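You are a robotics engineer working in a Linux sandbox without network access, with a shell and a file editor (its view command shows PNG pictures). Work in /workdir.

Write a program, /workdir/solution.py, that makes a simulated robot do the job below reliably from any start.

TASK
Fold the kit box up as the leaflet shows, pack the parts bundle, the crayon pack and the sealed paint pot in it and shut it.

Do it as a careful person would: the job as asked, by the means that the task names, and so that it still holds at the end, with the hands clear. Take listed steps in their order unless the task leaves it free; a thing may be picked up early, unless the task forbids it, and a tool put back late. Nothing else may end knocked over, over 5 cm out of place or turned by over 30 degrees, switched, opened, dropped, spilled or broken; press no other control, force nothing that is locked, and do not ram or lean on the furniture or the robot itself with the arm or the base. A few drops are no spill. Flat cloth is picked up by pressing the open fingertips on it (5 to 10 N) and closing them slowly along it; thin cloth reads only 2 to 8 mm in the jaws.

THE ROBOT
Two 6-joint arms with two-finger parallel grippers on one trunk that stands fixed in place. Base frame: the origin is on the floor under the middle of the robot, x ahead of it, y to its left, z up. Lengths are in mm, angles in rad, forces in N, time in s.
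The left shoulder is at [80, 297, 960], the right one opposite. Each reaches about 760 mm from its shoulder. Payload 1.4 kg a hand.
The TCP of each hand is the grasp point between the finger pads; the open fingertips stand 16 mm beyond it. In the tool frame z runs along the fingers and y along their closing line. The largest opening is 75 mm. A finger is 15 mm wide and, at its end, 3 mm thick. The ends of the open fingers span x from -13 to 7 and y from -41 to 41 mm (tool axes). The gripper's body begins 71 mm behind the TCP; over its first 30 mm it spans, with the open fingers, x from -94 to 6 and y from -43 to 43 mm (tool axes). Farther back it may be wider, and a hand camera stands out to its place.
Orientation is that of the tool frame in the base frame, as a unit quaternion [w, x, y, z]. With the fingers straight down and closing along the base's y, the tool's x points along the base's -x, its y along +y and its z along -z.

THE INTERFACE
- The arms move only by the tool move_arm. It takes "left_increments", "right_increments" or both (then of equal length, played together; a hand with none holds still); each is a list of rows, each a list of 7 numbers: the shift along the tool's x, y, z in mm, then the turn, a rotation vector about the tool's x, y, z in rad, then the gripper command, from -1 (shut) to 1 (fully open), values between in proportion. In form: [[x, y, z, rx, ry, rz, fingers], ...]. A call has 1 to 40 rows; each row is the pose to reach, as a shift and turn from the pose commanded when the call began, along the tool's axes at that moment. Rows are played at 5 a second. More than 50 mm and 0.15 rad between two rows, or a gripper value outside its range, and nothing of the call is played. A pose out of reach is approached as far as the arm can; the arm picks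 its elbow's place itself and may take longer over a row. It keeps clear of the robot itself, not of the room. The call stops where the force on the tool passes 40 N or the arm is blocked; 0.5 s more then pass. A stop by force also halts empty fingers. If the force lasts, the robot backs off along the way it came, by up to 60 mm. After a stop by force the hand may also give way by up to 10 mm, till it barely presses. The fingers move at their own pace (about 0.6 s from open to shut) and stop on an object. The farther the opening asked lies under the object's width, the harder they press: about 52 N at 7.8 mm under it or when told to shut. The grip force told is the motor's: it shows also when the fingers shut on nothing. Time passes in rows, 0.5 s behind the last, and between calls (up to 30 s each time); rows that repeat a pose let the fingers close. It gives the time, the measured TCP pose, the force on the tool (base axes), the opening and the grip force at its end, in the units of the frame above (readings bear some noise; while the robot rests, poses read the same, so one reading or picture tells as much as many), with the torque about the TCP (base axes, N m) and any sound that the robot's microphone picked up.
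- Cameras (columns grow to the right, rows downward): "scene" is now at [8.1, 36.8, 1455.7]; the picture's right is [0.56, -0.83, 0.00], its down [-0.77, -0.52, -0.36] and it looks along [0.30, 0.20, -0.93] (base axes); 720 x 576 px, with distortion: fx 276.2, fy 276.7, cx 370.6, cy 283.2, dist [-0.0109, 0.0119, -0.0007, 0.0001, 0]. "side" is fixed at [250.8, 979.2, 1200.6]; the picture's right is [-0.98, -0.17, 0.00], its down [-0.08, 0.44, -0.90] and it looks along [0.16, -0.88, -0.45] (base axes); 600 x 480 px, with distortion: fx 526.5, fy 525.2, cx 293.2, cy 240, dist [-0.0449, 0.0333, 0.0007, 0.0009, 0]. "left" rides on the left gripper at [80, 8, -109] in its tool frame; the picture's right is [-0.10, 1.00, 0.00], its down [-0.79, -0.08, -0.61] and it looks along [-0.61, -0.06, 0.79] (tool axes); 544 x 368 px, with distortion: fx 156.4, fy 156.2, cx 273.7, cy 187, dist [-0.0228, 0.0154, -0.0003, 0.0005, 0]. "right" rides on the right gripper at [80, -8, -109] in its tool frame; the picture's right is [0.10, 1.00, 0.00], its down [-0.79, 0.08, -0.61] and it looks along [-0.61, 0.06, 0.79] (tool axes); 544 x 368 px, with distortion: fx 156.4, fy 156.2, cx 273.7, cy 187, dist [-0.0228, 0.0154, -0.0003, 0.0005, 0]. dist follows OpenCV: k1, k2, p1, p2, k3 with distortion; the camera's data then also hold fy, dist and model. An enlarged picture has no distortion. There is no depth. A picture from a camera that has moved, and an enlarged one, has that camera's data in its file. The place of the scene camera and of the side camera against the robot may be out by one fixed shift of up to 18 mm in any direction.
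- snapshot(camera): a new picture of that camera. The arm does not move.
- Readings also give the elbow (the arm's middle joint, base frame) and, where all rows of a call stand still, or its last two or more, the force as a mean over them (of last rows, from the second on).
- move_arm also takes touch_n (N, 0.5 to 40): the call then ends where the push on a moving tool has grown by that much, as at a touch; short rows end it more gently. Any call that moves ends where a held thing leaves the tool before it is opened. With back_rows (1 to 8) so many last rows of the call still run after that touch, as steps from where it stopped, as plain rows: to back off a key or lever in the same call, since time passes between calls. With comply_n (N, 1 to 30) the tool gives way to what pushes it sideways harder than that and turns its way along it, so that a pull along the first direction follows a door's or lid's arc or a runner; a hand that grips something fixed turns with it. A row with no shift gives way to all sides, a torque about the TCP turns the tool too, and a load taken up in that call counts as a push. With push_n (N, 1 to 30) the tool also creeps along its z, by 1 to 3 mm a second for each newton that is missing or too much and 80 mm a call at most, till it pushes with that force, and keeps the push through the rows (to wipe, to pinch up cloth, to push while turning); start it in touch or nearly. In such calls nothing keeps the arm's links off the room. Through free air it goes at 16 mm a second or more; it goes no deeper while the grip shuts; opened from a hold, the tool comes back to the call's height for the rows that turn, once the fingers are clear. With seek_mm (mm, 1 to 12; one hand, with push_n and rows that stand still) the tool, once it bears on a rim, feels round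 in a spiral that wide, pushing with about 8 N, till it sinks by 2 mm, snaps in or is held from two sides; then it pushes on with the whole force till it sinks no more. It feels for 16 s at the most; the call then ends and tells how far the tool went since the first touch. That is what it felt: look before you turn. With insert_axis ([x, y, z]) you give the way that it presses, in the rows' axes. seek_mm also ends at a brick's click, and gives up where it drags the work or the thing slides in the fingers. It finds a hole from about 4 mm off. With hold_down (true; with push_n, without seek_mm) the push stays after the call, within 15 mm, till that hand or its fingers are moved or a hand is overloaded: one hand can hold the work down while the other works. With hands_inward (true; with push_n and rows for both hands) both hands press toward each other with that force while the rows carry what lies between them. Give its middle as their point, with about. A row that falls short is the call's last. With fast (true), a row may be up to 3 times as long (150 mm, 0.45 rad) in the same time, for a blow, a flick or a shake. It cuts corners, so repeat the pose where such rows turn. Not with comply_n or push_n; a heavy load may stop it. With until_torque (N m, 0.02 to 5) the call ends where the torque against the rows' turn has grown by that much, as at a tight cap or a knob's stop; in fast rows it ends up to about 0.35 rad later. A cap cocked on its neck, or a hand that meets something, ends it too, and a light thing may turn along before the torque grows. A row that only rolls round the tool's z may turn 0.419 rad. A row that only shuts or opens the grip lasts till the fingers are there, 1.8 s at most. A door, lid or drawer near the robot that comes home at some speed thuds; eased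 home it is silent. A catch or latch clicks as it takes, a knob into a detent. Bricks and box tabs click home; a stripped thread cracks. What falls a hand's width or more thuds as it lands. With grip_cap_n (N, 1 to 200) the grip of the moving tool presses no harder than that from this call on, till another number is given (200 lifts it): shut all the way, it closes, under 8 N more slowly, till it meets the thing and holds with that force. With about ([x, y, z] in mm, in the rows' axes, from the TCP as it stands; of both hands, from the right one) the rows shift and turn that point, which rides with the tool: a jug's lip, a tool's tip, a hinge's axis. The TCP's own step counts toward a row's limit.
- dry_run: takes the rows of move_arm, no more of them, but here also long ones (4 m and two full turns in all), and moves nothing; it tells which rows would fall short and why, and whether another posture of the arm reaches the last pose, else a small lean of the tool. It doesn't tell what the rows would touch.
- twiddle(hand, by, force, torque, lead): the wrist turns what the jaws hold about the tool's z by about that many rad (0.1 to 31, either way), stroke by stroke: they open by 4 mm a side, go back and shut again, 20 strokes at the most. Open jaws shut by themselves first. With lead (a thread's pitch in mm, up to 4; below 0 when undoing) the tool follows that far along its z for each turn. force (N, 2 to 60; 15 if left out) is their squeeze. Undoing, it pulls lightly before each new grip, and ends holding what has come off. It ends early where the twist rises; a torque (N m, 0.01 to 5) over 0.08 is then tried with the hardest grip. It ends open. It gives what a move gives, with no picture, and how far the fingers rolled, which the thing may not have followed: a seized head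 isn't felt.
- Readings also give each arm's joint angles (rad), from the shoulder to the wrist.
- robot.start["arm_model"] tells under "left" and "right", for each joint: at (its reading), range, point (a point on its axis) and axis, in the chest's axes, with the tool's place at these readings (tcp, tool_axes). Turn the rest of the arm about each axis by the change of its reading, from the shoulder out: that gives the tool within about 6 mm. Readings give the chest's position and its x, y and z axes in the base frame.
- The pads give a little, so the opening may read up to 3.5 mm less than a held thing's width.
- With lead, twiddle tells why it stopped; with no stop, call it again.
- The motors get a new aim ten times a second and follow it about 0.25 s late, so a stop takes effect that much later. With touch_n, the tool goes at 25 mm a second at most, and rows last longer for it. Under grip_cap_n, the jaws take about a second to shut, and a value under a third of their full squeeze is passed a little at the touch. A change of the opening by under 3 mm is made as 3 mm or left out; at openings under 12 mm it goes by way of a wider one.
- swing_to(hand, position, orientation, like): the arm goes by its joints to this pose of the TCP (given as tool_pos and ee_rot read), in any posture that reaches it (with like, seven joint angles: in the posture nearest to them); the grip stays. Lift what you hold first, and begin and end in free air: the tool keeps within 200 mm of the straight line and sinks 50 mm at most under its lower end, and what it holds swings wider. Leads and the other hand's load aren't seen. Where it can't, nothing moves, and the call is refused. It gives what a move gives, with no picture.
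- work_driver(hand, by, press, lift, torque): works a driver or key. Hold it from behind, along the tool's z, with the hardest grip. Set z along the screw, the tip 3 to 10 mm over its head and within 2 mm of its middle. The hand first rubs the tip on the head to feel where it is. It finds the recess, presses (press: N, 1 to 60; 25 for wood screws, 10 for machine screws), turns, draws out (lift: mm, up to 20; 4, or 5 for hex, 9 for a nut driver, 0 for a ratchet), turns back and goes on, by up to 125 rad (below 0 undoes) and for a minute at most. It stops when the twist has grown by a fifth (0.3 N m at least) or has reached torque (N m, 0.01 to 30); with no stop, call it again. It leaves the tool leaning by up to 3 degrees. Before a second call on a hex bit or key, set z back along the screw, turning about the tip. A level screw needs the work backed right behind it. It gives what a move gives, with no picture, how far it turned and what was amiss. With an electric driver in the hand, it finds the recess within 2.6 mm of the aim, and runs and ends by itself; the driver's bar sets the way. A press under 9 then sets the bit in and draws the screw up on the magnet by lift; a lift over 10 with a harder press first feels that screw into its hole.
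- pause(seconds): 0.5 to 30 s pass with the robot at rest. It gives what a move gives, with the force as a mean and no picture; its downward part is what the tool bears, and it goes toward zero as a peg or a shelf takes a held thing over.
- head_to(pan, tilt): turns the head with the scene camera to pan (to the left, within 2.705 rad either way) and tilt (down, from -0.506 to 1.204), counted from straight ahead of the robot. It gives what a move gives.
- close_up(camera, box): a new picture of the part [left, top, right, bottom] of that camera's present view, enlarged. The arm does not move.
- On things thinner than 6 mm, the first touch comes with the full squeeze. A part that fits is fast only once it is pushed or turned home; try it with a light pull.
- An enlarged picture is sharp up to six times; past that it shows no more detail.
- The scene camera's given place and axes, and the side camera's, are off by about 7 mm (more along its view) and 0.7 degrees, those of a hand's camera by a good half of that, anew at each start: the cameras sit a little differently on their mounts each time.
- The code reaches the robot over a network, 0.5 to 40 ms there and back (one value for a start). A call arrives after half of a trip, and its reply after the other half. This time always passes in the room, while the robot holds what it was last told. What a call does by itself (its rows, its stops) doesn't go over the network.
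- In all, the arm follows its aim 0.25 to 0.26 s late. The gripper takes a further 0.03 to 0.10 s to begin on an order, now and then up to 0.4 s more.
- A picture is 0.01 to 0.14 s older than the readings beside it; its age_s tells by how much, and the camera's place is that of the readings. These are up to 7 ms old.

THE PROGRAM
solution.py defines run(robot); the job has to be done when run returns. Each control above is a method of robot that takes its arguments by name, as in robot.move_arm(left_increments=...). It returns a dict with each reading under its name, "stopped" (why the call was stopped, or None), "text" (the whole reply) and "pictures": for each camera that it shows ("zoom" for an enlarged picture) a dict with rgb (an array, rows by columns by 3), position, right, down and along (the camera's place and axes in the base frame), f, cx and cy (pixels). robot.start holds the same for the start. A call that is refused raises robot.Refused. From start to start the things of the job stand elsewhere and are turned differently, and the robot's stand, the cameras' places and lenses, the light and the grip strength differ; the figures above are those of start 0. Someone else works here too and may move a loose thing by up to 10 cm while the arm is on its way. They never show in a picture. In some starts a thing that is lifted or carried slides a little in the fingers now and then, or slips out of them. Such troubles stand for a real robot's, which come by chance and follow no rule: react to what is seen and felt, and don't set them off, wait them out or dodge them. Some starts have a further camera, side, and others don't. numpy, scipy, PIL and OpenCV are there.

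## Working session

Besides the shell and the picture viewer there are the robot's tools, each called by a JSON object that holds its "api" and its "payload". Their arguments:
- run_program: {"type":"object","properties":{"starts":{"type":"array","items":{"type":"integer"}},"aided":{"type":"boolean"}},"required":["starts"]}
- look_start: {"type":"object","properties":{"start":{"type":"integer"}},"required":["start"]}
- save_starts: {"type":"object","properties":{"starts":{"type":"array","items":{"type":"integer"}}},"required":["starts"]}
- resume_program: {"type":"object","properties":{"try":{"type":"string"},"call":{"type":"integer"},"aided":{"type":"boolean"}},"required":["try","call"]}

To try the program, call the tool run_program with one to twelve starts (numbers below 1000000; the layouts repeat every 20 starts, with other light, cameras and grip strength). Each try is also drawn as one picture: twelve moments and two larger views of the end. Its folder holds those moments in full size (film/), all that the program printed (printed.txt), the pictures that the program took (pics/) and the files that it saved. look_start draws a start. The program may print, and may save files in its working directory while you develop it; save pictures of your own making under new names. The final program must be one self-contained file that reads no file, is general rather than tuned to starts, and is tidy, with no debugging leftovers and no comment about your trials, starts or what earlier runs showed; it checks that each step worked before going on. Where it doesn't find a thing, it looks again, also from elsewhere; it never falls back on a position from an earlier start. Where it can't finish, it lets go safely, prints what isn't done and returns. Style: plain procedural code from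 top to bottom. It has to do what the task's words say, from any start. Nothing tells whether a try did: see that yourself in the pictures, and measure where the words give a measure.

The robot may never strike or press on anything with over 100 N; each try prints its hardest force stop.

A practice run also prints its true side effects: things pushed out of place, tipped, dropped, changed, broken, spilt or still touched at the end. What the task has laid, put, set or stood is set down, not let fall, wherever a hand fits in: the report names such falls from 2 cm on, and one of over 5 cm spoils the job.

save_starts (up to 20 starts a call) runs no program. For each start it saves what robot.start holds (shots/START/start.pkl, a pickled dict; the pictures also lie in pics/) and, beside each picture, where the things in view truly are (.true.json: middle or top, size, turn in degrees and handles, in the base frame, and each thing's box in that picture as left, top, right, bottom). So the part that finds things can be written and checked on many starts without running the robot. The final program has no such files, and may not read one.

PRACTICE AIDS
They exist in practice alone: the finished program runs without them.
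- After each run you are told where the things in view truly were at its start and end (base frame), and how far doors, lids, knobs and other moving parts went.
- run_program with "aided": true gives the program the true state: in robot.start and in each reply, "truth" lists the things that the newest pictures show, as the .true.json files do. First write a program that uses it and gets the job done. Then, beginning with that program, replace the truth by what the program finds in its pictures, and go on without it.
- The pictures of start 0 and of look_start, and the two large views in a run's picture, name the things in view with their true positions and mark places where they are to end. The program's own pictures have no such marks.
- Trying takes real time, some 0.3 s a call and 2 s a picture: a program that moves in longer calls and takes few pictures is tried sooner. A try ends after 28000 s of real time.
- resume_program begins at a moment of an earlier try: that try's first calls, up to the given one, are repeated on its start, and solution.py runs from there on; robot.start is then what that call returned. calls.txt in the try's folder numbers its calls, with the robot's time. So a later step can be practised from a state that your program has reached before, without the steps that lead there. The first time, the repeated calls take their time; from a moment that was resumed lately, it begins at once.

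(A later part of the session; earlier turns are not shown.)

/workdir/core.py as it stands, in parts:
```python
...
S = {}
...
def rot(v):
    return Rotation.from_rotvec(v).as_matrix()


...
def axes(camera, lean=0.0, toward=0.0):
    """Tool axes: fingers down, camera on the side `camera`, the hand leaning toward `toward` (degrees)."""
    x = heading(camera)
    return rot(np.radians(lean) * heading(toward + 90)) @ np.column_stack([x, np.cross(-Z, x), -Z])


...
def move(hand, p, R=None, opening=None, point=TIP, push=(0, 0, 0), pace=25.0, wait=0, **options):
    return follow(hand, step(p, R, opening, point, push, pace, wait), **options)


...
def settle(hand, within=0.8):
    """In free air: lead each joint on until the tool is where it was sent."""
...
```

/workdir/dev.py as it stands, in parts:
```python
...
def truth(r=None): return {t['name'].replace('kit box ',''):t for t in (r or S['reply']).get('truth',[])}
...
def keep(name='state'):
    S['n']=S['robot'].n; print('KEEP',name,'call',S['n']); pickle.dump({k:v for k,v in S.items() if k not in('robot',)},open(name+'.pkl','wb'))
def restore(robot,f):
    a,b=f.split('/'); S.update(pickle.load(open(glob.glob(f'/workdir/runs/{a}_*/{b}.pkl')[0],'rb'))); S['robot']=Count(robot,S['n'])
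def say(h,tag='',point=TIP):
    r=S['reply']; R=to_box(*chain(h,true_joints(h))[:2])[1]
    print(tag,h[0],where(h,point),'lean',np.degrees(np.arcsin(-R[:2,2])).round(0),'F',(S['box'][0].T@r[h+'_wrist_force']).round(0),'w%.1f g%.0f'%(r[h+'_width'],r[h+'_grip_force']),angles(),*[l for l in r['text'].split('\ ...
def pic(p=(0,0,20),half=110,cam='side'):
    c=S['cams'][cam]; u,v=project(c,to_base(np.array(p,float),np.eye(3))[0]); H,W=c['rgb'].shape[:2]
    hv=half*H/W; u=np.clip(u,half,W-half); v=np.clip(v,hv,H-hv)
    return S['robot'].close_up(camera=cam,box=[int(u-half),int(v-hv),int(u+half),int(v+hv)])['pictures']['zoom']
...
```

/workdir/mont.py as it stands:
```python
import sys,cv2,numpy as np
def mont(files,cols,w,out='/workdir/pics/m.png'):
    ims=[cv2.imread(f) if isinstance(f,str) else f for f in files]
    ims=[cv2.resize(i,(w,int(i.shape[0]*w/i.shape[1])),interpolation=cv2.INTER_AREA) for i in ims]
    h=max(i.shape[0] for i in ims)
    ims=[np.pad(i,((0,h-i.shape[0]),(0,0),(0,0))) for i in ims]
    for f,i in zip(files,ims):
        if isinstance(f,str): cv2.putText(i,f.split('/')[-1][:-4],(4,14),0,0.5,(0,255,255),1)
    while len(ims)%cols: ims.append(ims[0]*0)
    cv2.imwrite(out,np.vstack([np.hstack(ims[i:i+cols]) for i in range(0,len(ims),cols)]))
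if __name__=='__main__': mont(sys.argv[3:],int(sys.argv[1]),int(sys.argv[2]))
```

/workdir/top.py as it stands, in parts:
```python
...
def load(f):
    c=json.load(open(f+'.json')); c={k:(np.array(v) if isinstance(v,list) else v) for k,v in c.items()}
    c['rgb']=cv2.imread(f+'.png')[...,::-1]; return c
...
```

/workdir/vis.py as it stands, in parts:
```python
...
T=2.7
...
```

View /workdir/pics/m.png

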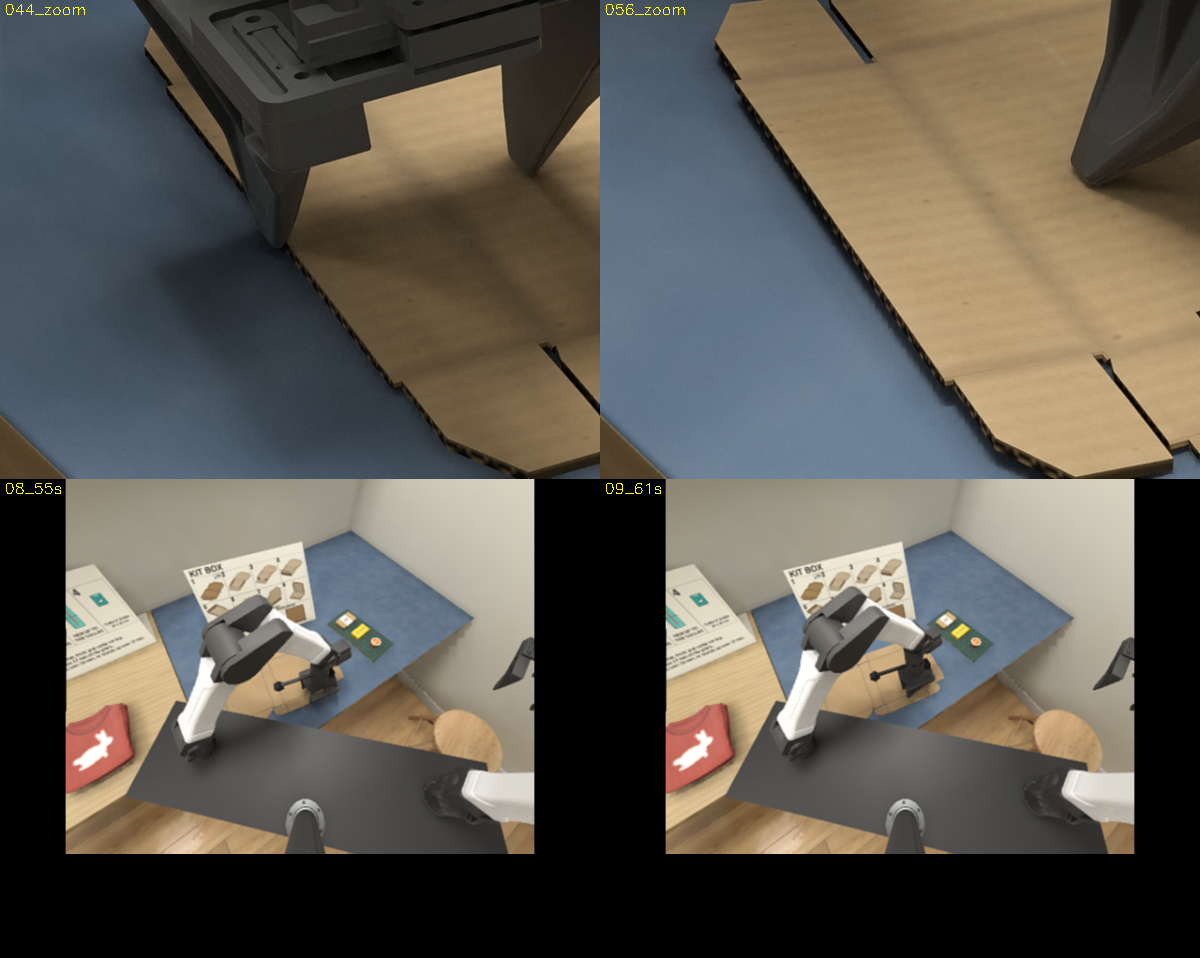

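```bash
cd /workdir && cat > solution.py <<'E'
import sys; sys.path.insert(0,'/workdir')
from dev import *
def run(robot):
    restore(robot,'015/sq')
    h='left'; P=np.array([-67,0,T])
    for a in (0,4,8,10,12,14,16,18):
        w=S['reply'][h+'_width']; inner=(0,w/2+1.6,16)
        move(h,P,axes(90,a,0),54,inner,push=(0,0,-18),pace=3); say(h,str(a),inner); print('    T',S['box'][0].T@S['reply'][h+'_ft_torque']*100)
        if a in(0,8,12,16): pic((-128,0,8),16); S['robot'].close_up(camera=h,box=[205,150,275,205])
    pic((-110,0,10),50)
E
```

```text
(no output)
```

{"api": "resume_program", "payload": {"try": "015_start18", "call": 36, "aided": true}}

```text
start 18: the program ran to its end; ended at 64 s after 17 calls; force stops 0; side effects: kit box is still touched; picture: runs/016_start18/film.png
truly, at the start (base frame, mm): kit box middle [376.0, 122.0, 741.0], turned 35.0 degrees; parts bundle middle [658.0, -39.0, 755.0], turned -37.0 degrees; kit box inside top [375.0, 123.0, 743.0], turned 35.0 degrees; crayon pack middle [610.0, -103.0, 755.0], turned -37.0 degrees; sealed paint pot middle [563.0, -168.0, 759.0], turned -37.0 degrees; kit box left side middle [284.0, 57.0, 741.0], turned to 0.0 degrees (shut 90.0, open 0.0); kit box left front ear middle [342.0, -25.0, 741.0], turned to 0.0 degrees (shut 90.0, open 0.0); kit box back wall middle [319.0, 204.0, 741.0], turned to -0.0 degrees (shut 90.0, open 0.0); kit box left back ear middle [227.0, 139.0, 741.0], turned to 0.0 degrees (shut 90.0, open 0.0); kit box front wall middle [434.0, 40.0, 741.0], turned to -0.0 degrees (shut 90.0, open 0.0); kit box wall top middle [446.0, 22.0, 741.0], turned to 0.0 degrees (shut 90.0, open 0.0); kit box right side middle [468.0, 187.0,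 741.0], turned to 0.0 degrees (shut 90.0, open 0.0); kit box inner wall middle [459.0, 4.0, 741.0], turned to 0.0 degrees (shut 90.0, open 0.0); kit box lid middle [264.0, 282.0, 741.0], turned to 0.0 degrees (shut 90.0, open 0.0); kit box right back ear middle [411.0, 268.0, 741.0], turned to 0.0 degrees (shut 90.0, open 0.0); kit box left lid wing middle [178.0, 225.0, 741.0], turned to 0.0 degrees (shut 90.0, open 0.0)
truly, at the end (base frame, mm): kit box middle [375.0, 121.0, 741.0], turned 35.0 degrees; parts bundle middle [658.0, -39.0, 755.0], turned -37.0 degrees; kit box inside top [374.0, 122.0, 743.0], turned 35.0 degrees; crayon pack middle [610.0, -103.0, 755.0], turned -37.0 degrees; sealed paint pot middle [563.0, -168.0, 759.0], turned -37.0 degrees; kit box left side middle [283.0, 56.0, 743.0], turned to 6.0 degrees (shut 90.0, open 0.0); kit box left front ear middle [341.0, -26.0, 743.0], turned to 0.0 degrees (shut 90.0, open 0.0); kit box left back ear middle [226.0, 138.0, 743.0], turned to 0.1 degrees (shut 90.0, open 0.0); kit box front wall middle [432.0, 39.0, 742.0], turned to 0.0 degrees (shut 90.0, open 0.0); kit box back wall middle [318.0, 203.0, 741.0], turned to 0.1 degrees (shut 90.0, open 0.0); kit box wall top middle [445.0, 21.0, 742.0], turned to 0.0 degrees (shut 90.0, open 0.0); kit box inner wall middle [457.0, 3.0, 742.0], turned to -0.0 degrees (shut 90.0, open 0.0); kit box left lid wing middle [177.0, 224.0, 742.0], turned to 0.0 degrees (shut 90.0, open 0.0); kit box right side middle [467.0, 185.0, 742.0], turned to 0.1 degrees (shut 90.0, open 0.0); kit box lid middle [263.0, 281.0, 742.0], turned to -0.1 degrees (shut 90.0, open 0.0); kit box right front ear middle [525.0, 102.0, 742.0], turned to 0.0 degrees (shut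 90.0, open 0.0)
truly, parts that move: kit box left side turns from 90 (shut) to 0 (open) degrees: 0 at the start, 0 to 23.6 on the way, 6 at the end; kit box left front ear turns from 90 (shut) to 0 (open) degrees: 0 at the start, 0 to 0 on the way, 0 at the end; kit box back wall turns from 90 (shut) to 0 (open) degrees: -0 at the start, -0 to 0.1 on the way, 0.1 at the end; kit box left back ear turns from 90 (shut) to 0 (open) degrees: 0 at the start, 0 to 0.1 on the way, 0.1 at the end; kit box front wall turns from 90 (shut) to 0 (open) degrees: -0 at the start, -0 to -0 on the way, 0 at the end; kit box wall top turns from 90 (shut) to 0 (open) degrees: 0 at the start, 0 to 0 on the way, 0 at the end; kit box right side turns from 90 (shut) to 0 (open) degrees: 0 at the start, 0 to 0.1 on the way, 0.1 at the end; kit box inner wall turns from 90 (shut) to 0 (open) degrees: 0 at the start, 0 to 0 on the way, -0 at the end
0 l [-69.3  -3.7   3.5] lean [0. 1.] F [-3.  2. 19.] w60.0 g12 LS=4
    T [ 16.6 -77.4  19. ]
4 l [-69.3  -3.1   2.6] lean [4. 0.] F [-3.  5. 19.] w59.7 g10 LS=10
    T [  6.  -75.4  14. ]
8 l [-69.3  -3.5   2.2] lean [8. 0.] F [-3.  1. 19.] w59.3 g15 LS=17
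    T [  9.9 -76.7   7. ]
10 l [-69.4  -4.1   2.6] lean [10.  0.] F [-3.  2. 19.] w58.9 g13 LS=20
    T [ 13.2 -75.3   9. ]
12 l [-69.5  -3.3   2.2] lean [12.  0.] F [-4.  3. 17.] w58.5 g12 LS=24
    T [  3.5 -73.7   8. ]
14 l [-68.3  -3.3   1.4] lean [14.  0.] F [-2.  4. 18.] w54.3 g0 LS=6
    T [ 12.2 -43.7   3. ]
16 l [-69.4  -3.6   1.9] lean [16.  1.] F [-2.  2. 18.] w54.0 g0 LS=6
    T [  8.9 -41.5   9. ]
18 l [-69.2  -3.    1.9] lean [18.  0.] F [-3.  3. 19.] w54.0 g0 LS=6
    T [ 15.3 -44.5   1. ]
```

```bash
cd /workdir && ls runs/016_start18/pics | grep png; python3 mont.py 4 380 $(ls runs/016_start18/pics/*zoom.png | tail -9 | head -8)
```

```text
045_zoom.png
047_zoom.png
048_zoom.png
052_zoom.png
053_zoom.png
057_zoom.png
058_zoom.png
061_zoom.png
062_zoom.png
064_zoom.png
```

View /workdir/pics/m.png

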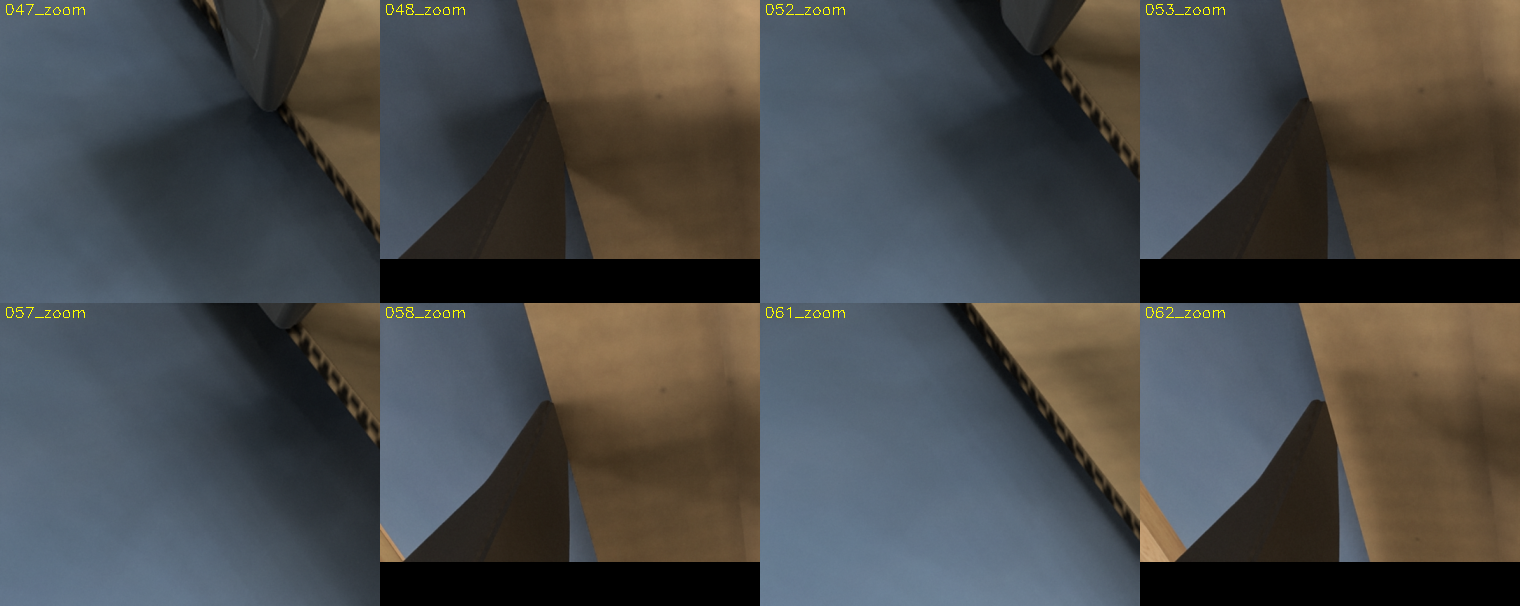

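```bash
cd /workdir && cat > solution.py <<'E'
import sys; sys.path.insert(0,'/workdir')
from dev import *
def run(robot):
    restore(robot,'015/sq')
    h='left'; P=np.array([-67,0,T]); push=(0,0,-18)
    def inner(w): return (0,w/2+1.6,16)
    def tilt(a,o,tag=''):
        w=S['reply'][h+'_width']
        move(h,P,axes(90,a,0),o,inner(w),push=push,pace=4); say(h,tag+str(a),inner(w))
    tilt(6,54); tilt(10,54)
    for top in (10,20,30,40):
        move(h,P,None,66,inner(66),push=(0,0,-6),wait=2); say(h,'open',inner(66))
        move(h,P,axes(90,-3,0),66,inner(66),push=(0,0,-6),pace=8); say(h,'back',inner(66))
        move(h,P,None,66,inner(66),push=push,pace=8)
        move(h,P,None,30,inner(62),push=push,wait=5,grip_cap_n=15); say(h,'squeeze',inner(62))
        for a in range(top-10,top+11,5): tilt(a,30)
        if truth()['left side']['now']>60: break
    pic((-110,0,10),50); keep()
    move(h,P,None,66,inner(66),push=(0,0,-6),wait=2); say(h,'open',inner(66))
    for i in range(3): S['reply']=S['robot'].pause(seconds=3); say(h,'wait')
E
```

```text
(no output)
```

{"api": "resume_program", "payload": {"try": "015_start18", "call": 36, "aided": true}}

```text
start 18: the program ran to its end; ended at 117 s after 34 calls; force stops 0; side effects: kit box is still touched; picture: runs/017_start18/film.png
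truly, at the start (base frame, mm): kit box middle [376.0, 122.0, 741.0], turned 35.0 degrees; parts bundle middle [658.0, -39.0, 755.0], turned -37.0 degrees; kit box inside top [375.0, 123.0, 743.0], turned 35.0 degrees; crayon pack middle [610.0, -103.0, 755.0], turned -37.0 degrees; sealed paint pot middle [563.0, -168.0, 759.0], turned -37.0 degrees; kit box left side middle [284.0, 57.0, 741.0], turned to 0.0 degrees (shut 90.0, open 0.0); kit box left front ear middle [342.0, -25.0, 741.0], turned to 0.0 degrees (shut 90.0, open 0.0); kit box back wall middle [319.0, 204.0, 741.0], turned to -0.0 degrees (shut 90.0, open 0.0); kit box left back ear middle [227.0, 139.0, 741.0], turned to 0.0 degrees (shut 90.0, open 0.0); kit box front wall middle [434.0, 40.0, 741.0], turned to -0.0 degrees (shut 90.0, open 0.0); kit box wall top middle [446.0, 22.0, 741.0], turned to 0.0 degrees (shut 90.0, open 0.0); kit box right side middle [468.0, 187.0, 741.0], turned to 0.0 degrees (shut 90.0, open 0.0); kit box inner wall middle [459.0, 4.0, 741.0], turned to 0.0 degrees (shut 90.0, open 0.0); kit box lid middle [264.0, 282.0, 741.0], turned to 0.0 degrees (shut 90.0, open 0.0); kit box right back ear middle [411.0, 268.0, 741.0], turned to 0.0 degrees (shut 90.0, open 0.0); kit box left lid wing middle [178.0, 225.0, 741.0], turned to 0.0 degrees (shut 90.0, open 0.0)
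truly, at the end (base frame, mm): kit box middle [385.0, 131.0, 741.0], turned 35.0 degrees; parts bundle middle [658.0, -39.0, 755.0], turned -37.0 degrees; kit box inside top [384.0, 132.0, 743.0], turned 35.0 degrees; crayon pack middle [610.0, -103.0, 755.0], turned -37.0 degrees; sealed paint pot middle [563.0, -168.0, 759.0], turned -37.0 degrees; kit box left side middle [295.0, 67.0, 750.0], turned to 28.4 degrees (shut 90.0, open 0.0); kit box left front ear middle [354.0, -15.0, 750.0], turned to 0.0 degrees (shut 90.0, open 0.0); kit box left back ear middle [238.0, 148.0, 750.0], turned to 0.0 degrees (shut 90.0, open 0.0); kit box front wall middle [443.0, 49.0, 742.0], turned to 0.4 degrees (shut 90.0, open 0.0); kit box back wall middle [327.0, 213.0, 741.0], turned to 0.0 degrees (shut 90.0, open 0.0); kit box wall top middle [456.0, 31.0, 742.0], turned to -0.0 degrees (shut 90.0, open 0.0); kit box inner wall middle [468.0, 13.0, 742.0], turned to -0.0 degrees (shut 90.0, open 0.0); kit box left lid wing middle [187.0, 233.0, 742.0], turned to 0.0 degrees (shut 90.0, open 0.0); kit box right side middle [477.0, 196.0, 742.0], turned to 0.1 degrees (shut 90.0, open 0.0); kit box lid middle [273.0, 290.0, 742.0], turned to -0.0 degrees (shut 90.0, open 0.0); kit box right front ear middle [535.0, 113.0, 742.0], turned to 0.2 degrees (shut 90.0, open 0.0)
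truly, parts that move: kit box left side turns from 90 (shut) to 0 (open) degrees: 0 at the start, 0 to 60.6 on the way, 28.4 at the end; kit box left front ear turns from 90 (shut) to 0 (open) degrees: 0 at the start, 0 to 0 on the way, 0 at the end; kit box back wall turns from 90 (shut) to 0 (open) degrees: -0 at the start, -0 to 0.2 on the way, 0 at the end; kit box left back ear turns from 90 (shut) to 0 (open) degrees: 0 at the start, 0 to 0.1 on the way, 0 at the end; kit box front wall turns from 90 (shut) to 0 (open) degrees: -0 at the start, -0 to 0.4 on the way, 0.4 at the end; kit box wall top turns from 90 (shut) to 0 (open) degrees: 0 at the start, 0 to 0 on the way, -0 at the end; kit box right side turns from 90 (shut) to 0 (open) degrees: 0 at the start, 0 to 0.1 on the way, 0.1 at the end; kit box inner wall turns from 90 (shut) to 0 (open) degrees: 0 at the start, 0 to 0 on the way, -0 at the end
0.  0.] F [-4.  3. 20.] w58.9 g14 LS=20
open l [-69.9  -4.2   4.3] lean [11.  1.] F [ 1. -6.  6.] w65.7 g0 LS=3
back l [-70.   -4.8   5.4] lean [-2.  1.] F [ 2. -3.  7.] w65.7 g0 LS=3
squeeze l [-69.7  -4.2   3.8] lean [-2.  1.] F [-1.  1. 18.] w60.0 g13 LS=4 box [374.0, 120.0, 741.0] 35.0 t0
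0 l [-70.4  -4.2   3.7] lean [1. 1.] F [-2.  2. 16.] w59.7 g13 LS=8
5 l [-70.4  -3.6   2.5] lean [6. 0.] F [-3.  3. 18.] w59.3 g10 LS=14
10 l [-70.7  -3.    2.1] lean [10.  0.] F [-3.  3. 19.] w58.5 g14 LS=22
15 l [-68.9  -3.6   0.1] lean [16.  0.] F [-2.  5. 17.] w45.6 g0 LS=10 box [375.0, 121.0, 741.0] 35.0 t0
20 l [-69.   -4.1  -1.1] lean [21.  0.] F [-3.  3. 17.] w28.5 g0 LS=10 box [373.0, 119.0, 741.0] 35.0 t0
open l [-78.1  -4.6   3.9] lean [22.  1.] F [ 1. -3.  6.] w66.1 g0 LS=10
back l [-75.9  -5.3   5.2] lean [-1.  1.] F [1. 1. 6.] w66.5 g0 LS=10 box [374.0, 119.0, 741.0] 35.0 t0
squeeze l [-72.5  -4.4   3.6] lean [-2.  1.] F [-3.  1. 18.] w54.7 g13 LS=10
10 l [-75.2  -4.4   2.3] lean [12.  1.] F [-4.  3. 18.] w52.8 g10 LS=31
15 l [-77.2  -4.6   0.8] lean [17.  1.] F [-5.  4. 16.] w42.2 g2 LS=31 box [377.0, 122.0, 741.0] 35.0 t0
20 l [-83.2  -3.6   0.3] lean [23.  1.] F [-5.  2. 17.] w33.4 g11 LS=27 box [380.0, 125.0, 741.0] 36.0 t0
25 l [-87.1  -2.9   1.5] lean [29.  0.] F [-7.  2. 16.] w33.4 g10 LS=33
30 l [-86.7  -2.8   0.9] lean [34.  0.] F [-9.  5. 17.] w33.4 g10 LS=37
open l [-84.1  -0.8   3.6] lean [34.  1.] F [ 0. -3.  4.] w65.7 g0 LS=14 box [382.0, 128.0, 741.0] 36.0 t0
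back l [-78.4  -1.    5.6] lean [-1.  0.] F [-1. -4.  9.] w66.1 g0 LS=14 box [385.0, 130.0, 741.0] 36.0 t0
squeeze l [-71.1  -1.    4. ] lean [-2.  0.] F [-2. -2. 18.] w38.8 g0 LS=14 box [383.0, 129.0, 741.0] 35.0 t0
20 l [-79.6  -0.    1.1] lean [22. -0.] F [-5.  2. 16.] w33.4 g12 LS=40 box [383.0, 128.0, 741.0] 35.0 t0
25 l [-81.8   0.4   1.3] lean [28. -0.] F [-6.  2. 19.] w33.4 g11 LS=45
30 l [-81.1   0.7   0.7] lean [33. -0.] F [-6.  3. 16.] w32.7 g15 LS=51
35 l [-81.5   1.    0.8] lean [37. -1.] F [-7.  2. 16.] w32.7 g14 LS=55
40 l [-81.9   1.4   0.2] lean [43. -1.] F [-8.  3. 16.] w32.3 g13 LS=61
KEEP state call 66
open l [-80.    0.6   3.4] lean [43.  0.] F [ 2. -4.  3.] w65.7 g0 LS=28 box [385.0, 130.0, 741.0] 35.0 t0
wait l [-105.4   -0.    27.3] lean [43.  0.] F [ 2. -3.  3.] w65.7 g0 LS=28 box [385.0, 131.0, 741.0] 35.0 t0
wait l [-105.3    0.1   26.9] lean [43.  0.] F [ 1. -4.  3.] w65.7 g0 LS=28
wait l [-105.     0.2   26.7] lean [43.  0.] F [ 2. -4.  3.] w65.7 g0 LS=28
```

```bash
cd /workdir && cat >> dev.py <<'E'
def tbox(t=None):
    "true box pose, from the pivots and middles of the parts"
    t=t or truth(); b=t['kit box']; return rot([0,0,np.radians(b['yaw'])]),np.array([*b['centre'][:2],740.])
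def retruth(old=None):
    R1,t1=tbox(); R0,t0=S.get('tb') or old
    RB,tB=S['box']; S['box']=(R1@R0.T@RB,tB+t1-t0); S['tb']=(R1,t1)
E
cat > solution.py <<'E'
import sys; sys.path.insert(0,'/workdir')
from dev import *
def run(robot):
    restore(robot,'017/state')
    h='left'; push=(0,0,-22)
    def inner(w): return (0,w/2+1.6,16)
    move(h,(-67,0,T),None,66,inner(66),push=(0,0,-6),wait=2); say(h,'open',inner(66))
    move(h,(-67,0,40),None,66,inner(66)); move(h,(-55,0,40),axes(90,-3,0),72,inner(72),wait=1)
    retruth((rot([0,0,np.radians(35)]),np.array([376,122,740.])))
    P=np.array([-64,0,T])
    move(h,P+[0,0,5],None,72,inner(72),pace=8); settle(h); move(h,P+[0,0,-2],None,72,inner(72),pace=2)
    move(h,P,None,72,inner(72),push=push,pace=3); say(h,'press',inner(72))
    move(h,P,None,20,inner(62),push=push,wait=7,grip_cap_n=8); say(h,'squeeze',inner(62))
    for a in range(5,41,5):
        w=S['reply'][h+'_width']
        move(h,P,axes(90,a,0),20,inner(w),push=push,pace=4); say(h,str(a),inner(S['reply'][h+'_width']))
        if S['reply'][h+'_width']<35: break
    pic((-100,0,10),50); keep()
E
```

```text
(no output)
```

{"api": "resume_program", "payload": {"try": "017_start18", "call": 66, "aided": true}}

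```text
start 18: the program ran to its end; ended at 125 s after 14 calls; force stops 0; side effects: kit box is still touched; kit box left side is still touched; picture: runs/018_start18/film.png
truly, at the start (base frame, mm): kit box middle [376.0, 122.0, 741.0], turned 35.0 degrees; parts bundle middle [658.0, -39.0, 755.0], turned -37.0 degrees; kit box inside top [375.0, 123.0, 743.0], turned 35.0 degrees; crayon pack middle [610.0, -103.0, 755.0], turned -37.0 degrees; sealed paint pot middle [563.0, -168.0, 759.0], turned -37.0 degrees; kit box left side middle [284.0, 57.0, 741.0], turned to 0.0 degrees (shut 90.0, open 0.0); kit box left front ear middle [342.0, -25.0, 741.0], turned to 0.0 degrees (shut 90.0, open 0.0); kit box back wall middle [319.0, 204.0, 741.0], turned to -0.0 degrees (shut 90.0, open 0.0); kit box left back ear middle [227.0, 139.0, 741.0], turned to 0.0 degrees (shut 90.0, open 0.0); kit box front wall middle [434.0, 40.0, 741.0], turned to -0.0 degrees (shut 90.0, open 0.0); kit box wall top middle [446.0, 22.0, 741.0], turned to 0.0 degrees (shut 90.0, open 0.0); kit box right side middle [468.0, 187.0, 741.0], turned to 0.0 degrees (shut 90.0, open 0.0); kit box inner wall middle [459.0, 4.0, 741.0], turned to 0.0 degrees (shut 90.0, open 0.0); kit box lid middle [264.0, 282.0, 741.0], turned to 0.0 degrees (shut 90.0, open 0.0); kit box right back ear middle [411.0, 268.0, 741.0], turned to 0.0 degrees (shut 90.0, open 0.0); kit box left lid wing middle [178.0, 225.0, 741.0], turned to 0.0 degrees (shut 90.0, open 0.0)
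truly, at the end (base frame, mm): kit box middle [392.0, 136.0, 741.0], turned 36.0 degrees; parts bundle middle [658.0, -39.0, 755.0], turned -37.0 degrees; kit box inside top [391.0, 137.0, 743.0], turned 36.0 degrees; crayon pack middle [610.0, -103.0, 755.0], turned -37.0 degrees; sealed paint pot middle [563.0, -168.0, 759.0], turned -37.0 degrees; kit box left side middle [308.0, 74.0, 757.0], turned to 56.1 degrees (shut 90.0, open 0.0); kit box left back ear middle [249.0, 154.0, 757.0], turned to 0.0 degrees (shut 90.0, open 0.0); kit box left front ear middle [368.0, -7.0, 757.0], turned to 0.0 degrees (shut 90.0, open 0.0); kit box back wall middle [332.0, 217.0, 741.0], turned to 0.2 degrees (shut 90.0, open 0.0); kit box front wall middle [451.0, 55.0, 742.0], turned to 0.5 degrees (shut 90.0, open 0.0); kit box wall top middle [464.0, 38.0, 742.0], turned to -0.0 degrees (shut 90.0, open 0.0); kit box inner wall middle [477.0, 20.0, 742.0], turned to -0.0 degrees (shut 90.0, open 0.0); kit box left lid wing middle [191.0, 234.0, 742.0], turned to 0.1 degrees (shut 90.0, open 0.0); kit box right side middle [482.0, 203.0, 742.0], turned to 0.2 degrees (shut 90.0, open 0.0); kit box lid middle [276.0, 293.0, 742.0], turned to -0.1 degrees (shut 90.0, open 0.0); kit box right back ear middle [423.0, 283.0, 742.0], turned to 0.1 degrees (shut 90.0, open 0.0)
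truly, parts that move: kit box left side turns from 90 (shut) to 0 (open) degrees: 0 at the start, 0 to 60.6 on the way, 56.1 at the end; kit box left front ear turns from 90 (shut) to 0 (open) degrees: 0 at the start, 0 to 0 on the way, 0 at the end; kit box back wall turns from 90 (shut) to 0 (open) degrees: -0 at the start, -0 to 0.2 on the way, 0.2 at the end; kit box left back ear turns from 90 (shut) to 0 (open) degrees: 0 at the start, 0 to 0.1 on the way, 0 at the end; kit box front wall turns from 90 (shut) to 0 (open) degrees: -0 at the start, -0 to 0.5 on the way, 0.5 at the end; kit box wall top turns from 90 (shut) to 0 (open) degrees: 0 at the start, 0 to 0 on the way, -0 at the end; kit box right side turns from 90 (shut) to 0 (open) degrees: 0 at the start, 0 to 0.2 on the way, 0.2 at the end; kit box inner wall turns from 90 (shut) to 0 (open) degrees: 0 at the start, 0 to 0 on the way, -0 at the end
open l [-81.9   0.5   3.1] lean [44.  1.] F [-2. -1.  4.] w65.7 g0 LS=28 box [384.0, 129.0, 741.0] 35.0 t0
press l [-66.9  -1.7   3. ] lean [-2.  1.] F [ 0.  0. 19.] w72.6 g1 LS=28 box [385.0, 131.0, 741.0] 35.0 t0
squeeze l [-66.4  -1.6   3.2] lean [-2.  0.] F [-1.  3. 19.] w58.1 g10 LS=28 box [384.0, 129.0, 741.0] 35.0 t0
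5 l [-70.9  -1.1   1.6] lean [ 6. -0.] F [-1. -2. 21.] w52.4 g9 LS=44
10 l [-73.7  -2.1   2.2] lean [12.  0.] F [-2. -1. 19.] w46.4 g7 LS=54 box [385.0, 130.0, 741.0] 35.0 t0
15 l [-81.9  -2.5   1.9] lean [18.  0.] F [-1. -6. 21.] w28.9 g12 LS=56 box [392.0, 136.0, 741.0] 36.0 t0
KEEP state call 80
```

```bash
cd /workdir && cat > solution.py <<'E'
import sys; sys.path.insert(0,'/workdir')
from dev import *
def run(robot):
    restore(robot,'018/state')
    h='left'; push=(0,0,-10)
    def inner(w): return (0,w/2+1.6,16)
    P=np.array([-84,0,T])
    for a in (20,30,40):
        w=S['reply'][h+'_width']
        move(h,P,axes(90,a,0),0,inner(w),push=push,pace=6,wait=2,grip_cap_n=25); say(h,str(a),inner(S['reply'][h+'_width']))
    pic((-100,0,10),50)
    for a in (45,55,62):
        w=S['reply'][h+'_width']
        move(h,P,axes(90,a,0),0,inner(w),push=(0,0,-3),pace=6,wait=2,grip_cap_n=60); say(h,str(a),inner(S['reply'][h+'_width']));  print('    T',S['box'][0].T@S['reply'][h+'_ft_torque']*100)
    pic((-100,0,10),50); keep()
    move(h,P,axes(90,10,0),0,inner(w),push=(0,0,-3),pace=8); say(h,'back',inner(3))
    move(h,P+[-15,0,0],None,50,inner(w),wait=3); say(h,'open')
    move(h,P+[-15,0,60],None,50,inner(w),wait=3); say(h,'up')
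E
```

```text
(no output)
```

{"api": "resume_program", "payload": {"try": "018_start18", "call": 80, "aided": true}}

```text
start 18: the program ran to its end; ended at 146 s after 12 calls; force stops 0; side effects: none; picture: runs/019_start18/film.png
truly, at the start (base frame, mm): kit box middle [376.0, 122.0, 741.0], turned 35.0 degrees; parts bundle middle [658.0, -39.0, 755.0], turned -37.0 degrees; kit box inside top [375.0, 123.0, 743.0], turned 35.0 degrees; crayon pack middle [610.0, -103.0, 755.0], turned -37.0 degrees; sealed paint pot middle [563.0, -168.0, 759.0], turned -37.0 degrees; kit box left side middle [284.0, 57.0, 741.0], turned to 0.0 degrees (shut 90.0, open 0.0); kit box left front ear middle [342.0, -25.0, 741.0], turned to 0.0 degrees (shut 90.0, open 0.0); kit box back wall middle [319.0, 204.0, 741.0], turned to -0.0 degrees (shut 90.0, open 0.0); kit box left back ear middle [227.0, 139.0, 741.0], turned to 0.0 degrees (shut 90.0, open 0.0); kit box front wall middle [434.0, 40.0, 741.0], turned to -0.0 degrees (shut 90.0, open 0.0); kit box wall top middle [446.0, 22.0, 741.0], turned to 0.0 degrees (shut 90.0, open 0.0); kit box right side middle [468.0, 187.0, 741.0], turned to 0.0 degrees (shut 90.0, open 0.0); kit box inner wall middle [459.0, 4.0, 741.0], turned to 0.0 degrees (shut 90.0, open 0.0); kit box lid middle [264.0, 282.0, 741.0], turned to 0.0 degrees (shut 90.0, open 0.0); kit box right back ear middle [411.0, 268.0, 741.0], turned to 0.0 degrees (shut 90.0, open 0.0); kit box left lid wing middle [178.0, 225.0, 741.0], turned to 0.0 degrees (shut 90.0, open 0.0)
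truly, at the end (base frame, mm): kit box middle [392.0, 138.0, 741.0], turned 36.0 degrees; parts bundle middle [658.0, -39.0, 755.0], turned -37.0 degrees; kit box inside top [391.0, 140.0, 743.0], turned 36.0 degrees; crayon pack middle [610.0, -103.0, 755.0], turned -37.0 degrees; sealed paint pot middle [563.0, -168.0, 759.0], turned -37.0 degrees; kit box left side middle [312.0, 82.0, 760.0], turned to 79.4 degrees (shut 90.0, open 0.0); kit box left front ear middle [371.0, -1.0, 759.0], turned to -1.4 degrees (shut 90.0, open 0.0); kit box left back ear middle [254.0, 162.0, 759.0], turned to -1.4 degrees (shut 90.0, open 0.0); kit box front wall middle [450.0, 57.0, 742.0], turned to 0.5 degrees (shut 90.0, open 0.0); kit box back wall middle [333.0, 220.0, 742.0], turned to 0.0 degrees (shut 90.0, open 0.0); kit box wall top middle [463.0, 39.0, 742.0], turned to -0.0 degrees (shut 90.0, open 0.0); kit box inner wall middle [475.0, 22.0, 742.0], turned to -0.0 degrees (shut 90.0, open 0.0); kit box left lid wing middle [192.0, 239.0, 742.0], turned to 0.1 degrees (shut 90.0, open 0.0); kit box right side middle [483.0, 204.0, 742.0], turned to 1.3 degrees (shut 90.0, open 0.0); kit box lid middle [278.0, 297.0, 742.0], turned to -0.0 degrees (shut 90.0, open 0.0); kit box right back ear middle [425.0, 285.0, 742.0], turned to 0.4 degrees (shut 90.0, open 0.0)
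truly, parts that move: kit box left side turns from 90 (shut) to 0 (open) degrees: 0 at the start, 0 to 137.6 on the way, 79.4 at the end; kit box left front ear turns from 90 (shut) to 0 (open) degrees: 0 at the start, -7 to 0 on the way, -1.4 at the end; kit box back wall turns from 90 (shut) to 0 (open) degrees: -0 at the start, -0.4 to 0.9 on the way, 0 at the end; kit box left back ear turns from 90 (shut) to 0 (open) degrees: 0 at the start, -6.9 to 0 on the way, -1.4 at the end; kit box front wall turns from 90 (shut) to 0 (open) degrees: -0 at the start, -0 to 0.6 on the way, 0.5 at the end; kit box wall top turns from 90 (shut) to 0 (open) degrees: 0 at the start, 0 to 0 on the way, -0 at the end; kit box right side turns from 90 (shut) to 0 (open) degrees: 0 at the start, 0 to 3.6 on the way, 1.3 at the end; kit box inner wall turns from 90 (shut) to 0 (open) degrees: 0 at the start, 0 to 0 on the way, -0 at the end
20 l [-85.4  -2.2   6.7] lean [20.  0.] F [-2.  1. 14.] w22.4 g21 LS=64
   ! stopped in row 8 (left hand): the held thing left the tool; the commanded pose is now the measured one []
30 l [-86.4   1.4   5.8] lean [29. -1.] F [ 0. -1.  0.] w2.7 g21 LS=118 box [388.0, 135.0, 742.0] 36.0 t0
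40 l [-82.7   0.9   0.7] lean [39. -1.] F [-5.  3. 12.] w2.7 g21 LS=127 box [391.0, 134.0, 741.0] 35.0 t0
45 l [-82.5   0.3   2.8] lean [44. -1.] F [-5.  3.  7.] w2.3 g59 LS=132 RS=1 box [393.0, 135.0, 741.0] 35.0 t0
    T [ -4.7 -82.7 -16. ]
55 l [-77.6  -2.2  13.2] lean [52. -1.] F [-6.  4. 11.] w2.7 g58 LS=135 RS=4 LFE=-1 LBE=-1 BW=1 box [398.0, 135.0, 747.0] 35.0 t4
    T [  -8.5 -149.3   -5. ]
62 l [-74.5  -7.5  11.3] lean [57. -1.] F [-10.   7.  14.] w3.4 g58 LS=138 RS=3 LFE=-7 LBE=-7 BW=1 box [404.0, 134.0, 747.0] 36.0 t3
    T [ -42.3 -282.4    6. ]
KEEP state call 89
back l [-80.9   1.3   6.8] lean [ 9. -0.] F [ 2. -5.  4.] w1.9 g58 LS=99 RS=1 LFE=-1 LBE=-1 box [392.0, 139.0, 742.0] 36.0 t0
open l [-103.6    0.     9.9] lean [10.  0.] F [ 1. -3.  3.] w49.8 g0 LS=79 RS=1 LFE=-1 LBE=-1 box [392.0, 138.0, 741.0] 36.0 t0
up l [-103.    -0.9   62.3] lean [10.  0.] F [ 1.  1. -2.] w49.8 g0 LS=79 RS=1 LFE=-1 LBE=-1
```

```bash
cd /workdir
python3 - <<'E'
import json,numpy as np,glob
tp=np.load('/workdir/truepose.npy')
for s in range(20):
    x,y,yaw=tp[s]; 
    if abs(yaw)<2: yaw=np.degrees(yaw)
    c,sn=np.cos(np.radians(yaw)),np.sin(np.radians(yaw))
    f=lambda p:(round((p[0]-x)*c+(p[1]-y)*sn),round(-(p[0]-x)*sn+(p[1]-y)*c))
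    T={}
    for g in glob.glob(f'/workdir/shots/{s}/pics/*.true.json'):
        d=json.load(open(g))
        for t in (d if isinstance(d,list) else d.get('things',d)): T[t['name']]=t
    it=[f(T[n]['centre']) if n in T else None for n in('parts bundle','crayon pack','sealed paint pot')]
    L,R=f((60,300)),f((60,-300))
    cc=T['crayon pack']['centre'] if 'crayon pack' in T else (0,0)
    print(s,'%.0f %.0f %.0f'%(x,y,yaw),'L',L,'%.0f@%.0f'%(np.hypot(*L),np.degrees(np.arctan2(L[1],L[0]))),'R',R,'%.0f@%.0f'%(np.hypot(*R),np.degrees(np.arctan2(R[1],R[0]))%360),it,'cr: L%.0f R%.0f'%(np.hypot(cc[0]-60,cc[1]-300),np.hypot(cc[0]-60,cc[1]+300)))
E
```

```text
0 360 256 23 L (-259, 157) 303@149 R (-492, -396) 632@219 [(178, -222), (190, -302), (202, -381)] cr: L642 R688
1 347 184 37 L (-161, 265) 310@121 R (-520, -216) 563@203 [(35, -405), (4, -332), (-29, -258)] cr: L619 R537
2 422 123 72 L (55, 399) 403@82 R (-515, 210) 556@158 [(-129, -356), (-185, -300), (-242, -244)] cr: L739 R608
3 323 158 63 L (6, 299) 299@89 R (-528, 25) 529@177 [(-66, -229), (-104, -299), (-142, -370)] cr: L609 R533
4 431 137 54 L (-87, 396) 405@102 R (-572, 42) 574@176 [(-42, -232), (39, -229), (118, -226)] cr: L638 R668
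5 300 151 25 L (-153, 237) 282@123 R (-409, -306) 511@217 [(38, -255), (118, -265), (197, -276)] cr: L571 R528
6 407 192 53 L (-126, 340) 363@110 R (-602, -25) 603@182 [(-141, -247), (-61, -252), (18, -255)] cr: L595 R586
7 380 55 29 L (-162, 369) 403@114 R (-452, -156) 478@199 [(160, -268), (81, -280), (2, -291)] cr: L693 R547
8 393 165 44 L (-147, 328) 359@114 R (-562, -106) 572@191 [(-96, -452), (-56, -382), (-15, -313)] cr: L715 R577
9 341 171 47 L (-97, 294) 310@108 R (-536, -115) 548@192 [(62, -314), (-1, -364), (-64, -413)] cr: L665 R590
10 404 273 20 L (-315, 141) 345@156 R (-516, -424) 668@219 [(187, -235), (116, -271), (45, -307)] cr: L596 R651
11 336 211 39 L (-158, 243) 290@123 R (-536, -223) 581@203 [(104, -380), (39, -335), (-27, -289)] cr: L611 R586
12 363 231 13 L (-281, 133) 311@155 R (-412, -452) 612@228 [(112, -325), (183, -289), (254, -251)] cr: L627 R617
13 333 202 69 L (-4, 290) 290@91 R (-566, 79) 571@172 [(-145, -398), (-104, -329), (-63, -261)] cr: L627 R617
14 377 249 68 L (-70, 313) 321@103 R (-627, 92) 634@172 [(-206, -244), (-155, -307), (-106, -369)] cr: L626 R618
15 390 110 19 L (-253, 285) 381@132 R (-444, -284) 527@213 [(183, -176), (224, -245), (266, -314)] cr: L713 R669
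16 311 93 24 L (-144, 291) 325@116 R (-390, -255) 466@213 [(227, -345), (198, -271), (171, -196)] cr: L658 R589
17 368 93 31 L (-157, 336) 371@115 R (-467, -178) 500@201 [(140, -391), (103, -320), (66, -249)] cr: L706 R587
18 376 122 35 L (-156, 327) 362@116 R (-501, -164) 527@198 [(138, -294), (62, -319), (-14, -345)] cr: L682 R584
19 366 97 21 L (-214, 298) 367@126 R (-427, -263) 501@212 [(196, -383), (171, -306), (146, -231)] cr: L717 R599
```

```bash
cd /workdir && cat > solution.py <<'E'
import sys; sys.path.insert(0,'/workdir')
from dev import *
def run(robot):
    restore(robot,'019/state')
    h='left'
    def inner(w): return (0,w/2+1.6,16)
    P=np.array([-84,0,T]); w=3
    move(h,P,axes(90,45,0),0,inner(w),push=(0,0,-3),pace=8); say(h,'45',inner(3))
    S['reply']=S['robot'].pause(seconds=30); say(h,'held',inner(3))
    def free():
        move(h,P,axes(90,-5,0),0,inner(3),push=(0,0,-3),pace=8)
        move(h,P+[-3,0,3],None,50,wait=3); say(h,'open')
        move(h,P+[-3,0,3],None,0,wait=5); 
    free()
    for a in (-30,-50):
        move(h,P+[-2,0,0],axes(90,a,0),0,inner(w),push=(0,0,-3),pace=8); say(h,str(a),inner(3))
        free()
E
```

```text
(no output)
```

{"api": "resume_program", "payload": {"try": "019_start18", "call": 89, "aided": true}}

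```text
start 18: the program ran to its end; ended at 200 s after 14 calls; force stops 0; side effects: kit box left side is still touched; picture: runs/020_start18/film.png
truly, at the start (base frame, mm): kit box middle [376.0, 122.0, 741.0], turned 35.0 degrees; parts bundle middle [658.0, -39.0, 755.0], turned -37.0 degrees; kit box inside top [375.0, 123.0, 743.0], turned 35.0 degrees; crayon pack middle [610.0, -103.0, 755.0], turned -37.0 degrees; sealed paint pot middle [563.0, -168.0, 759.0], turned -37.0 degrees; kit box left side middle [284.0, 57.0, 741.0], turned to 0.0 degrees (shut 90.0, open 0.0); kit box left front ear middle [342.0, -25.0, 741.0], turned to 0.0 degrees (shut 90.0, open 0.0); kit box back wall middle [319.0, 204.0, 741.0], turned to -0.0 degrees (shut 90.0, open 0.0); kit box left back ear middle [227.0, 139.0, 741.0], turned to 0.0 degrees (shut 90.0, open 0.0); kit box front wall middle [434.0, 40.0, 741.0], turned to -0.0 degrees (shut 90.0, open 0.0); kit box wall top middle [446.0, 22.0, 741.0], turned to 0.0 degrees (shut 90.0, open 0.0); kit box right side middle [468.0, 187.0, 741.0], turned to 0.0 degrees (shut 90.0, open 0.0); kit box inner wall middle [459.0, 4.0, 741.0], turned to 0.0 degrees (shut 90.0, open 0.0); kit box lid middle [264.0, 282.0, 741.0], turned to 0.0 degrees (shut 90.0, open 0.0); kit box right back ear middle [411.0, 268.0, 741.0], turned to 0.0 degrees (shut 90.0, open 0.0); kit box left lid wing middle [178.0, 225.0, 741.0], turned to 0.0 degrees (shut 90.0, open 0.0)
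truly, at the end (base frame, mm): kit box middle [391.0, 133.0, 742.0], turned 35.0 degrees; parts bundle middle [658.0, -39.0, 755.0], turned -37.0 degrees; kit box inside top [390.0, 134.0, 743.0], turned 35.0 degrees; crayon pack middle [610.0, -103.0, 755.0], turned -37.0 degrees; sealed paint pot middle [563.0, -168.0, 759.0], turned -37.0 degrees; kit box left side middle [312.0, 79.0, 760.0], turned to 85.1 degrees (shut 90.0, open 0.0); kit box left back ear middle [255.0, 160.0, 760.0], turned to -1.3 degrees (shut 90.0, open 0.0); kit box left front ear middle [369.0, -5.0, 760.0], turned to -1.3 degrees (shut 90.0, open 0.0); kit box back wall middle [334.0, 216.0, 742.0], turned to 0.1 degrees (shut 90.0, open 0.0); kit box front wall middle [448.0, 50.0, 742.0], turned to 0.5 degrees (shut 90.0, open 0.0); kit box wall top middle [460.0, 32.0, 742.0], turned to -0.0 degrees (shut 90.0, open 0.0); kit box inner wall middle [472.0, 15.0, 742.0], turned to -0.0 degrees (shut 90.0, open 0.0); kit box left lid wing middle [194.0, 237.0, 742.0], turned to 0.1 degrees (shut 90.0, open 0.0); kit box right side middle [484.0, 197.0, 742.0], turned to 1.3 degrees (shut 90.0, open 0.0); kit box lid middle [280.0, 294.0, 742.0], turned to 0.0 degrees (shut 90.0, open 0.0); kit box right back ear middle [427.0, 278.0, 742.0], turned to 0.5 degrees (shut 90.0, open 0.0)
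truly, parts that move: kit box left side turns from 90 (shut) to 0 (open) degrees: 0 at the start, 0 to 137.6 on the way, 85.1 at the end; kit box left front ear turns from 90 (shut) to 0 (open) degrees: 0 at the start, -7 to 0 on the way, -1.3 at the end; kit box back wall turns from 90 (shut) to 0 (open) degrees: -0 at the start, -0.4 to 0.9 on the way, 0.1 at the end; kit box left back ear turns from 90 (shut) to 0 (open) degrees: 0 at the start, -6.9 to 0 on the way, -1.3 at the end; kit box front wall turns from 90 (shut) to 0 (open) degrees: -0 at the start, -0 to 0.6 on the way, 0.5 at the end; kit box wall top turns from 90 (shut) to 0 (open) degrees: 0 at the start, 0 to 0 on the way, -0 at the end; kit box right side turns from 90 (shut) to 0 (open) degrees: 0 at the start, 0 to 3.6 on the way, 1.3 at the end; kit box inner wall turns from 90 (shut) to 0 (open) degrees: 0 at the start, 0 to 0 on the way, -0 at the end
45 l [-79.7   1.3   3.3] lean [44. -0.] F [ 4. -3.  3.] w2.3 g58 LS=132 RS=1 LFE=-1 LBE=-1 box [394.0, 141.0, 741.0] 36.0 t0
held l [-78.9   1.6   3.1] lean [44. -0.] F [ 3. -2.  3.] w2.3 g58 LS=132 RS=1 LFE=-1 LBE=-1
open l [-86.4   2.2   9. ] lean [-5. -0.] F [-0.  2. -1.] w50.2 g0 LS=79 RS=1 LFE=-1 LBE=-1 box [391.0, 136.0, 742.0] 35.0 t0
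-30 l [-85.7   0.7  10.8] lean [-31.  -0.] F [0. 2. 9.] w1.9 g58 LS=60 RS=1 LFE=-1 LBE=-1 box [391.0, 135.0, 742.0] 35.0 t0
open l [-85.3  -1.    9.6] lean [-5.  0.] F [-1.  0. -0.] w49.8 g0 LS=79 RS=1 LFE=-1 LBE=-1 box [390.0, 134.0, 741.0] 35.0 t0
   ! None ["left hand out of reach, approached as far as the arm can: row 18 (row 18: the arm would meet the robot's body; short by 3.0 mm and 0.07 rad)"]
-50 l [-86.3  -1.8  13.8] lean [-43.   0.] F [-2. -3.  0.] w1.9 g58 LS=47 RS=1 LFE=-1 LBE=-1 box [392.0, 134.0, 742.0] 34.0 t0
open l [-86.6   0.2   6.9] lean [-5. -0.] F [-1.  1. -2.] w49.8 g0 LS=79 RS=1 LFE=-1 LBE=-1 box [391.0, 134.0, 741.0] 34.0 t0
```

```bash
cd /workdir && cat > solution.py <<'E'
import sys; sys.path.insert(0,'/workdir')
from dev import *
def run(robot):
    restore(robot,'019/state')
    h='left'
    def inner(w): return (0,w/2+1.6,16)
    P=np.array([-84,0,T]); w=3
    move(h,P,axes(90,45,0),0,inner(w),push=(0,0,-3),pace=8)
    move(h,P,axes(90,-5,0),0,inner(3),push=(0,0,-3),pace=8)
    move(h,P+[-3,0,3],None,50,wait=3); move(h,P+[-3,0,60],axes(90),50); retruth(); 
    move(h,(-115,0,60),None,0); move(h,(-115,0,30),None,0); settle(h); say(h,'out')
    for u in (-104,-100,-96,-92,-88,-84,-78): move(h,(u,0,30),pace=3); say(h,'push')
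    move(h,(-115,0,30)); move(h,(-115,0,60)); retruth(); move(h,(-80,0,60)); move(h,(-80,0,28)); settle(h); say(h,'in')
    for u in (-96,-102,-108,-114,-120): move(h,(u,0,28 if u>-110 else 22),pace=3); say(h,'pull')
    move(h,(-80,0,30)); move(h,(-80,0,70)); say(h,'end'); keep()
E
```

```text
(no output)
```

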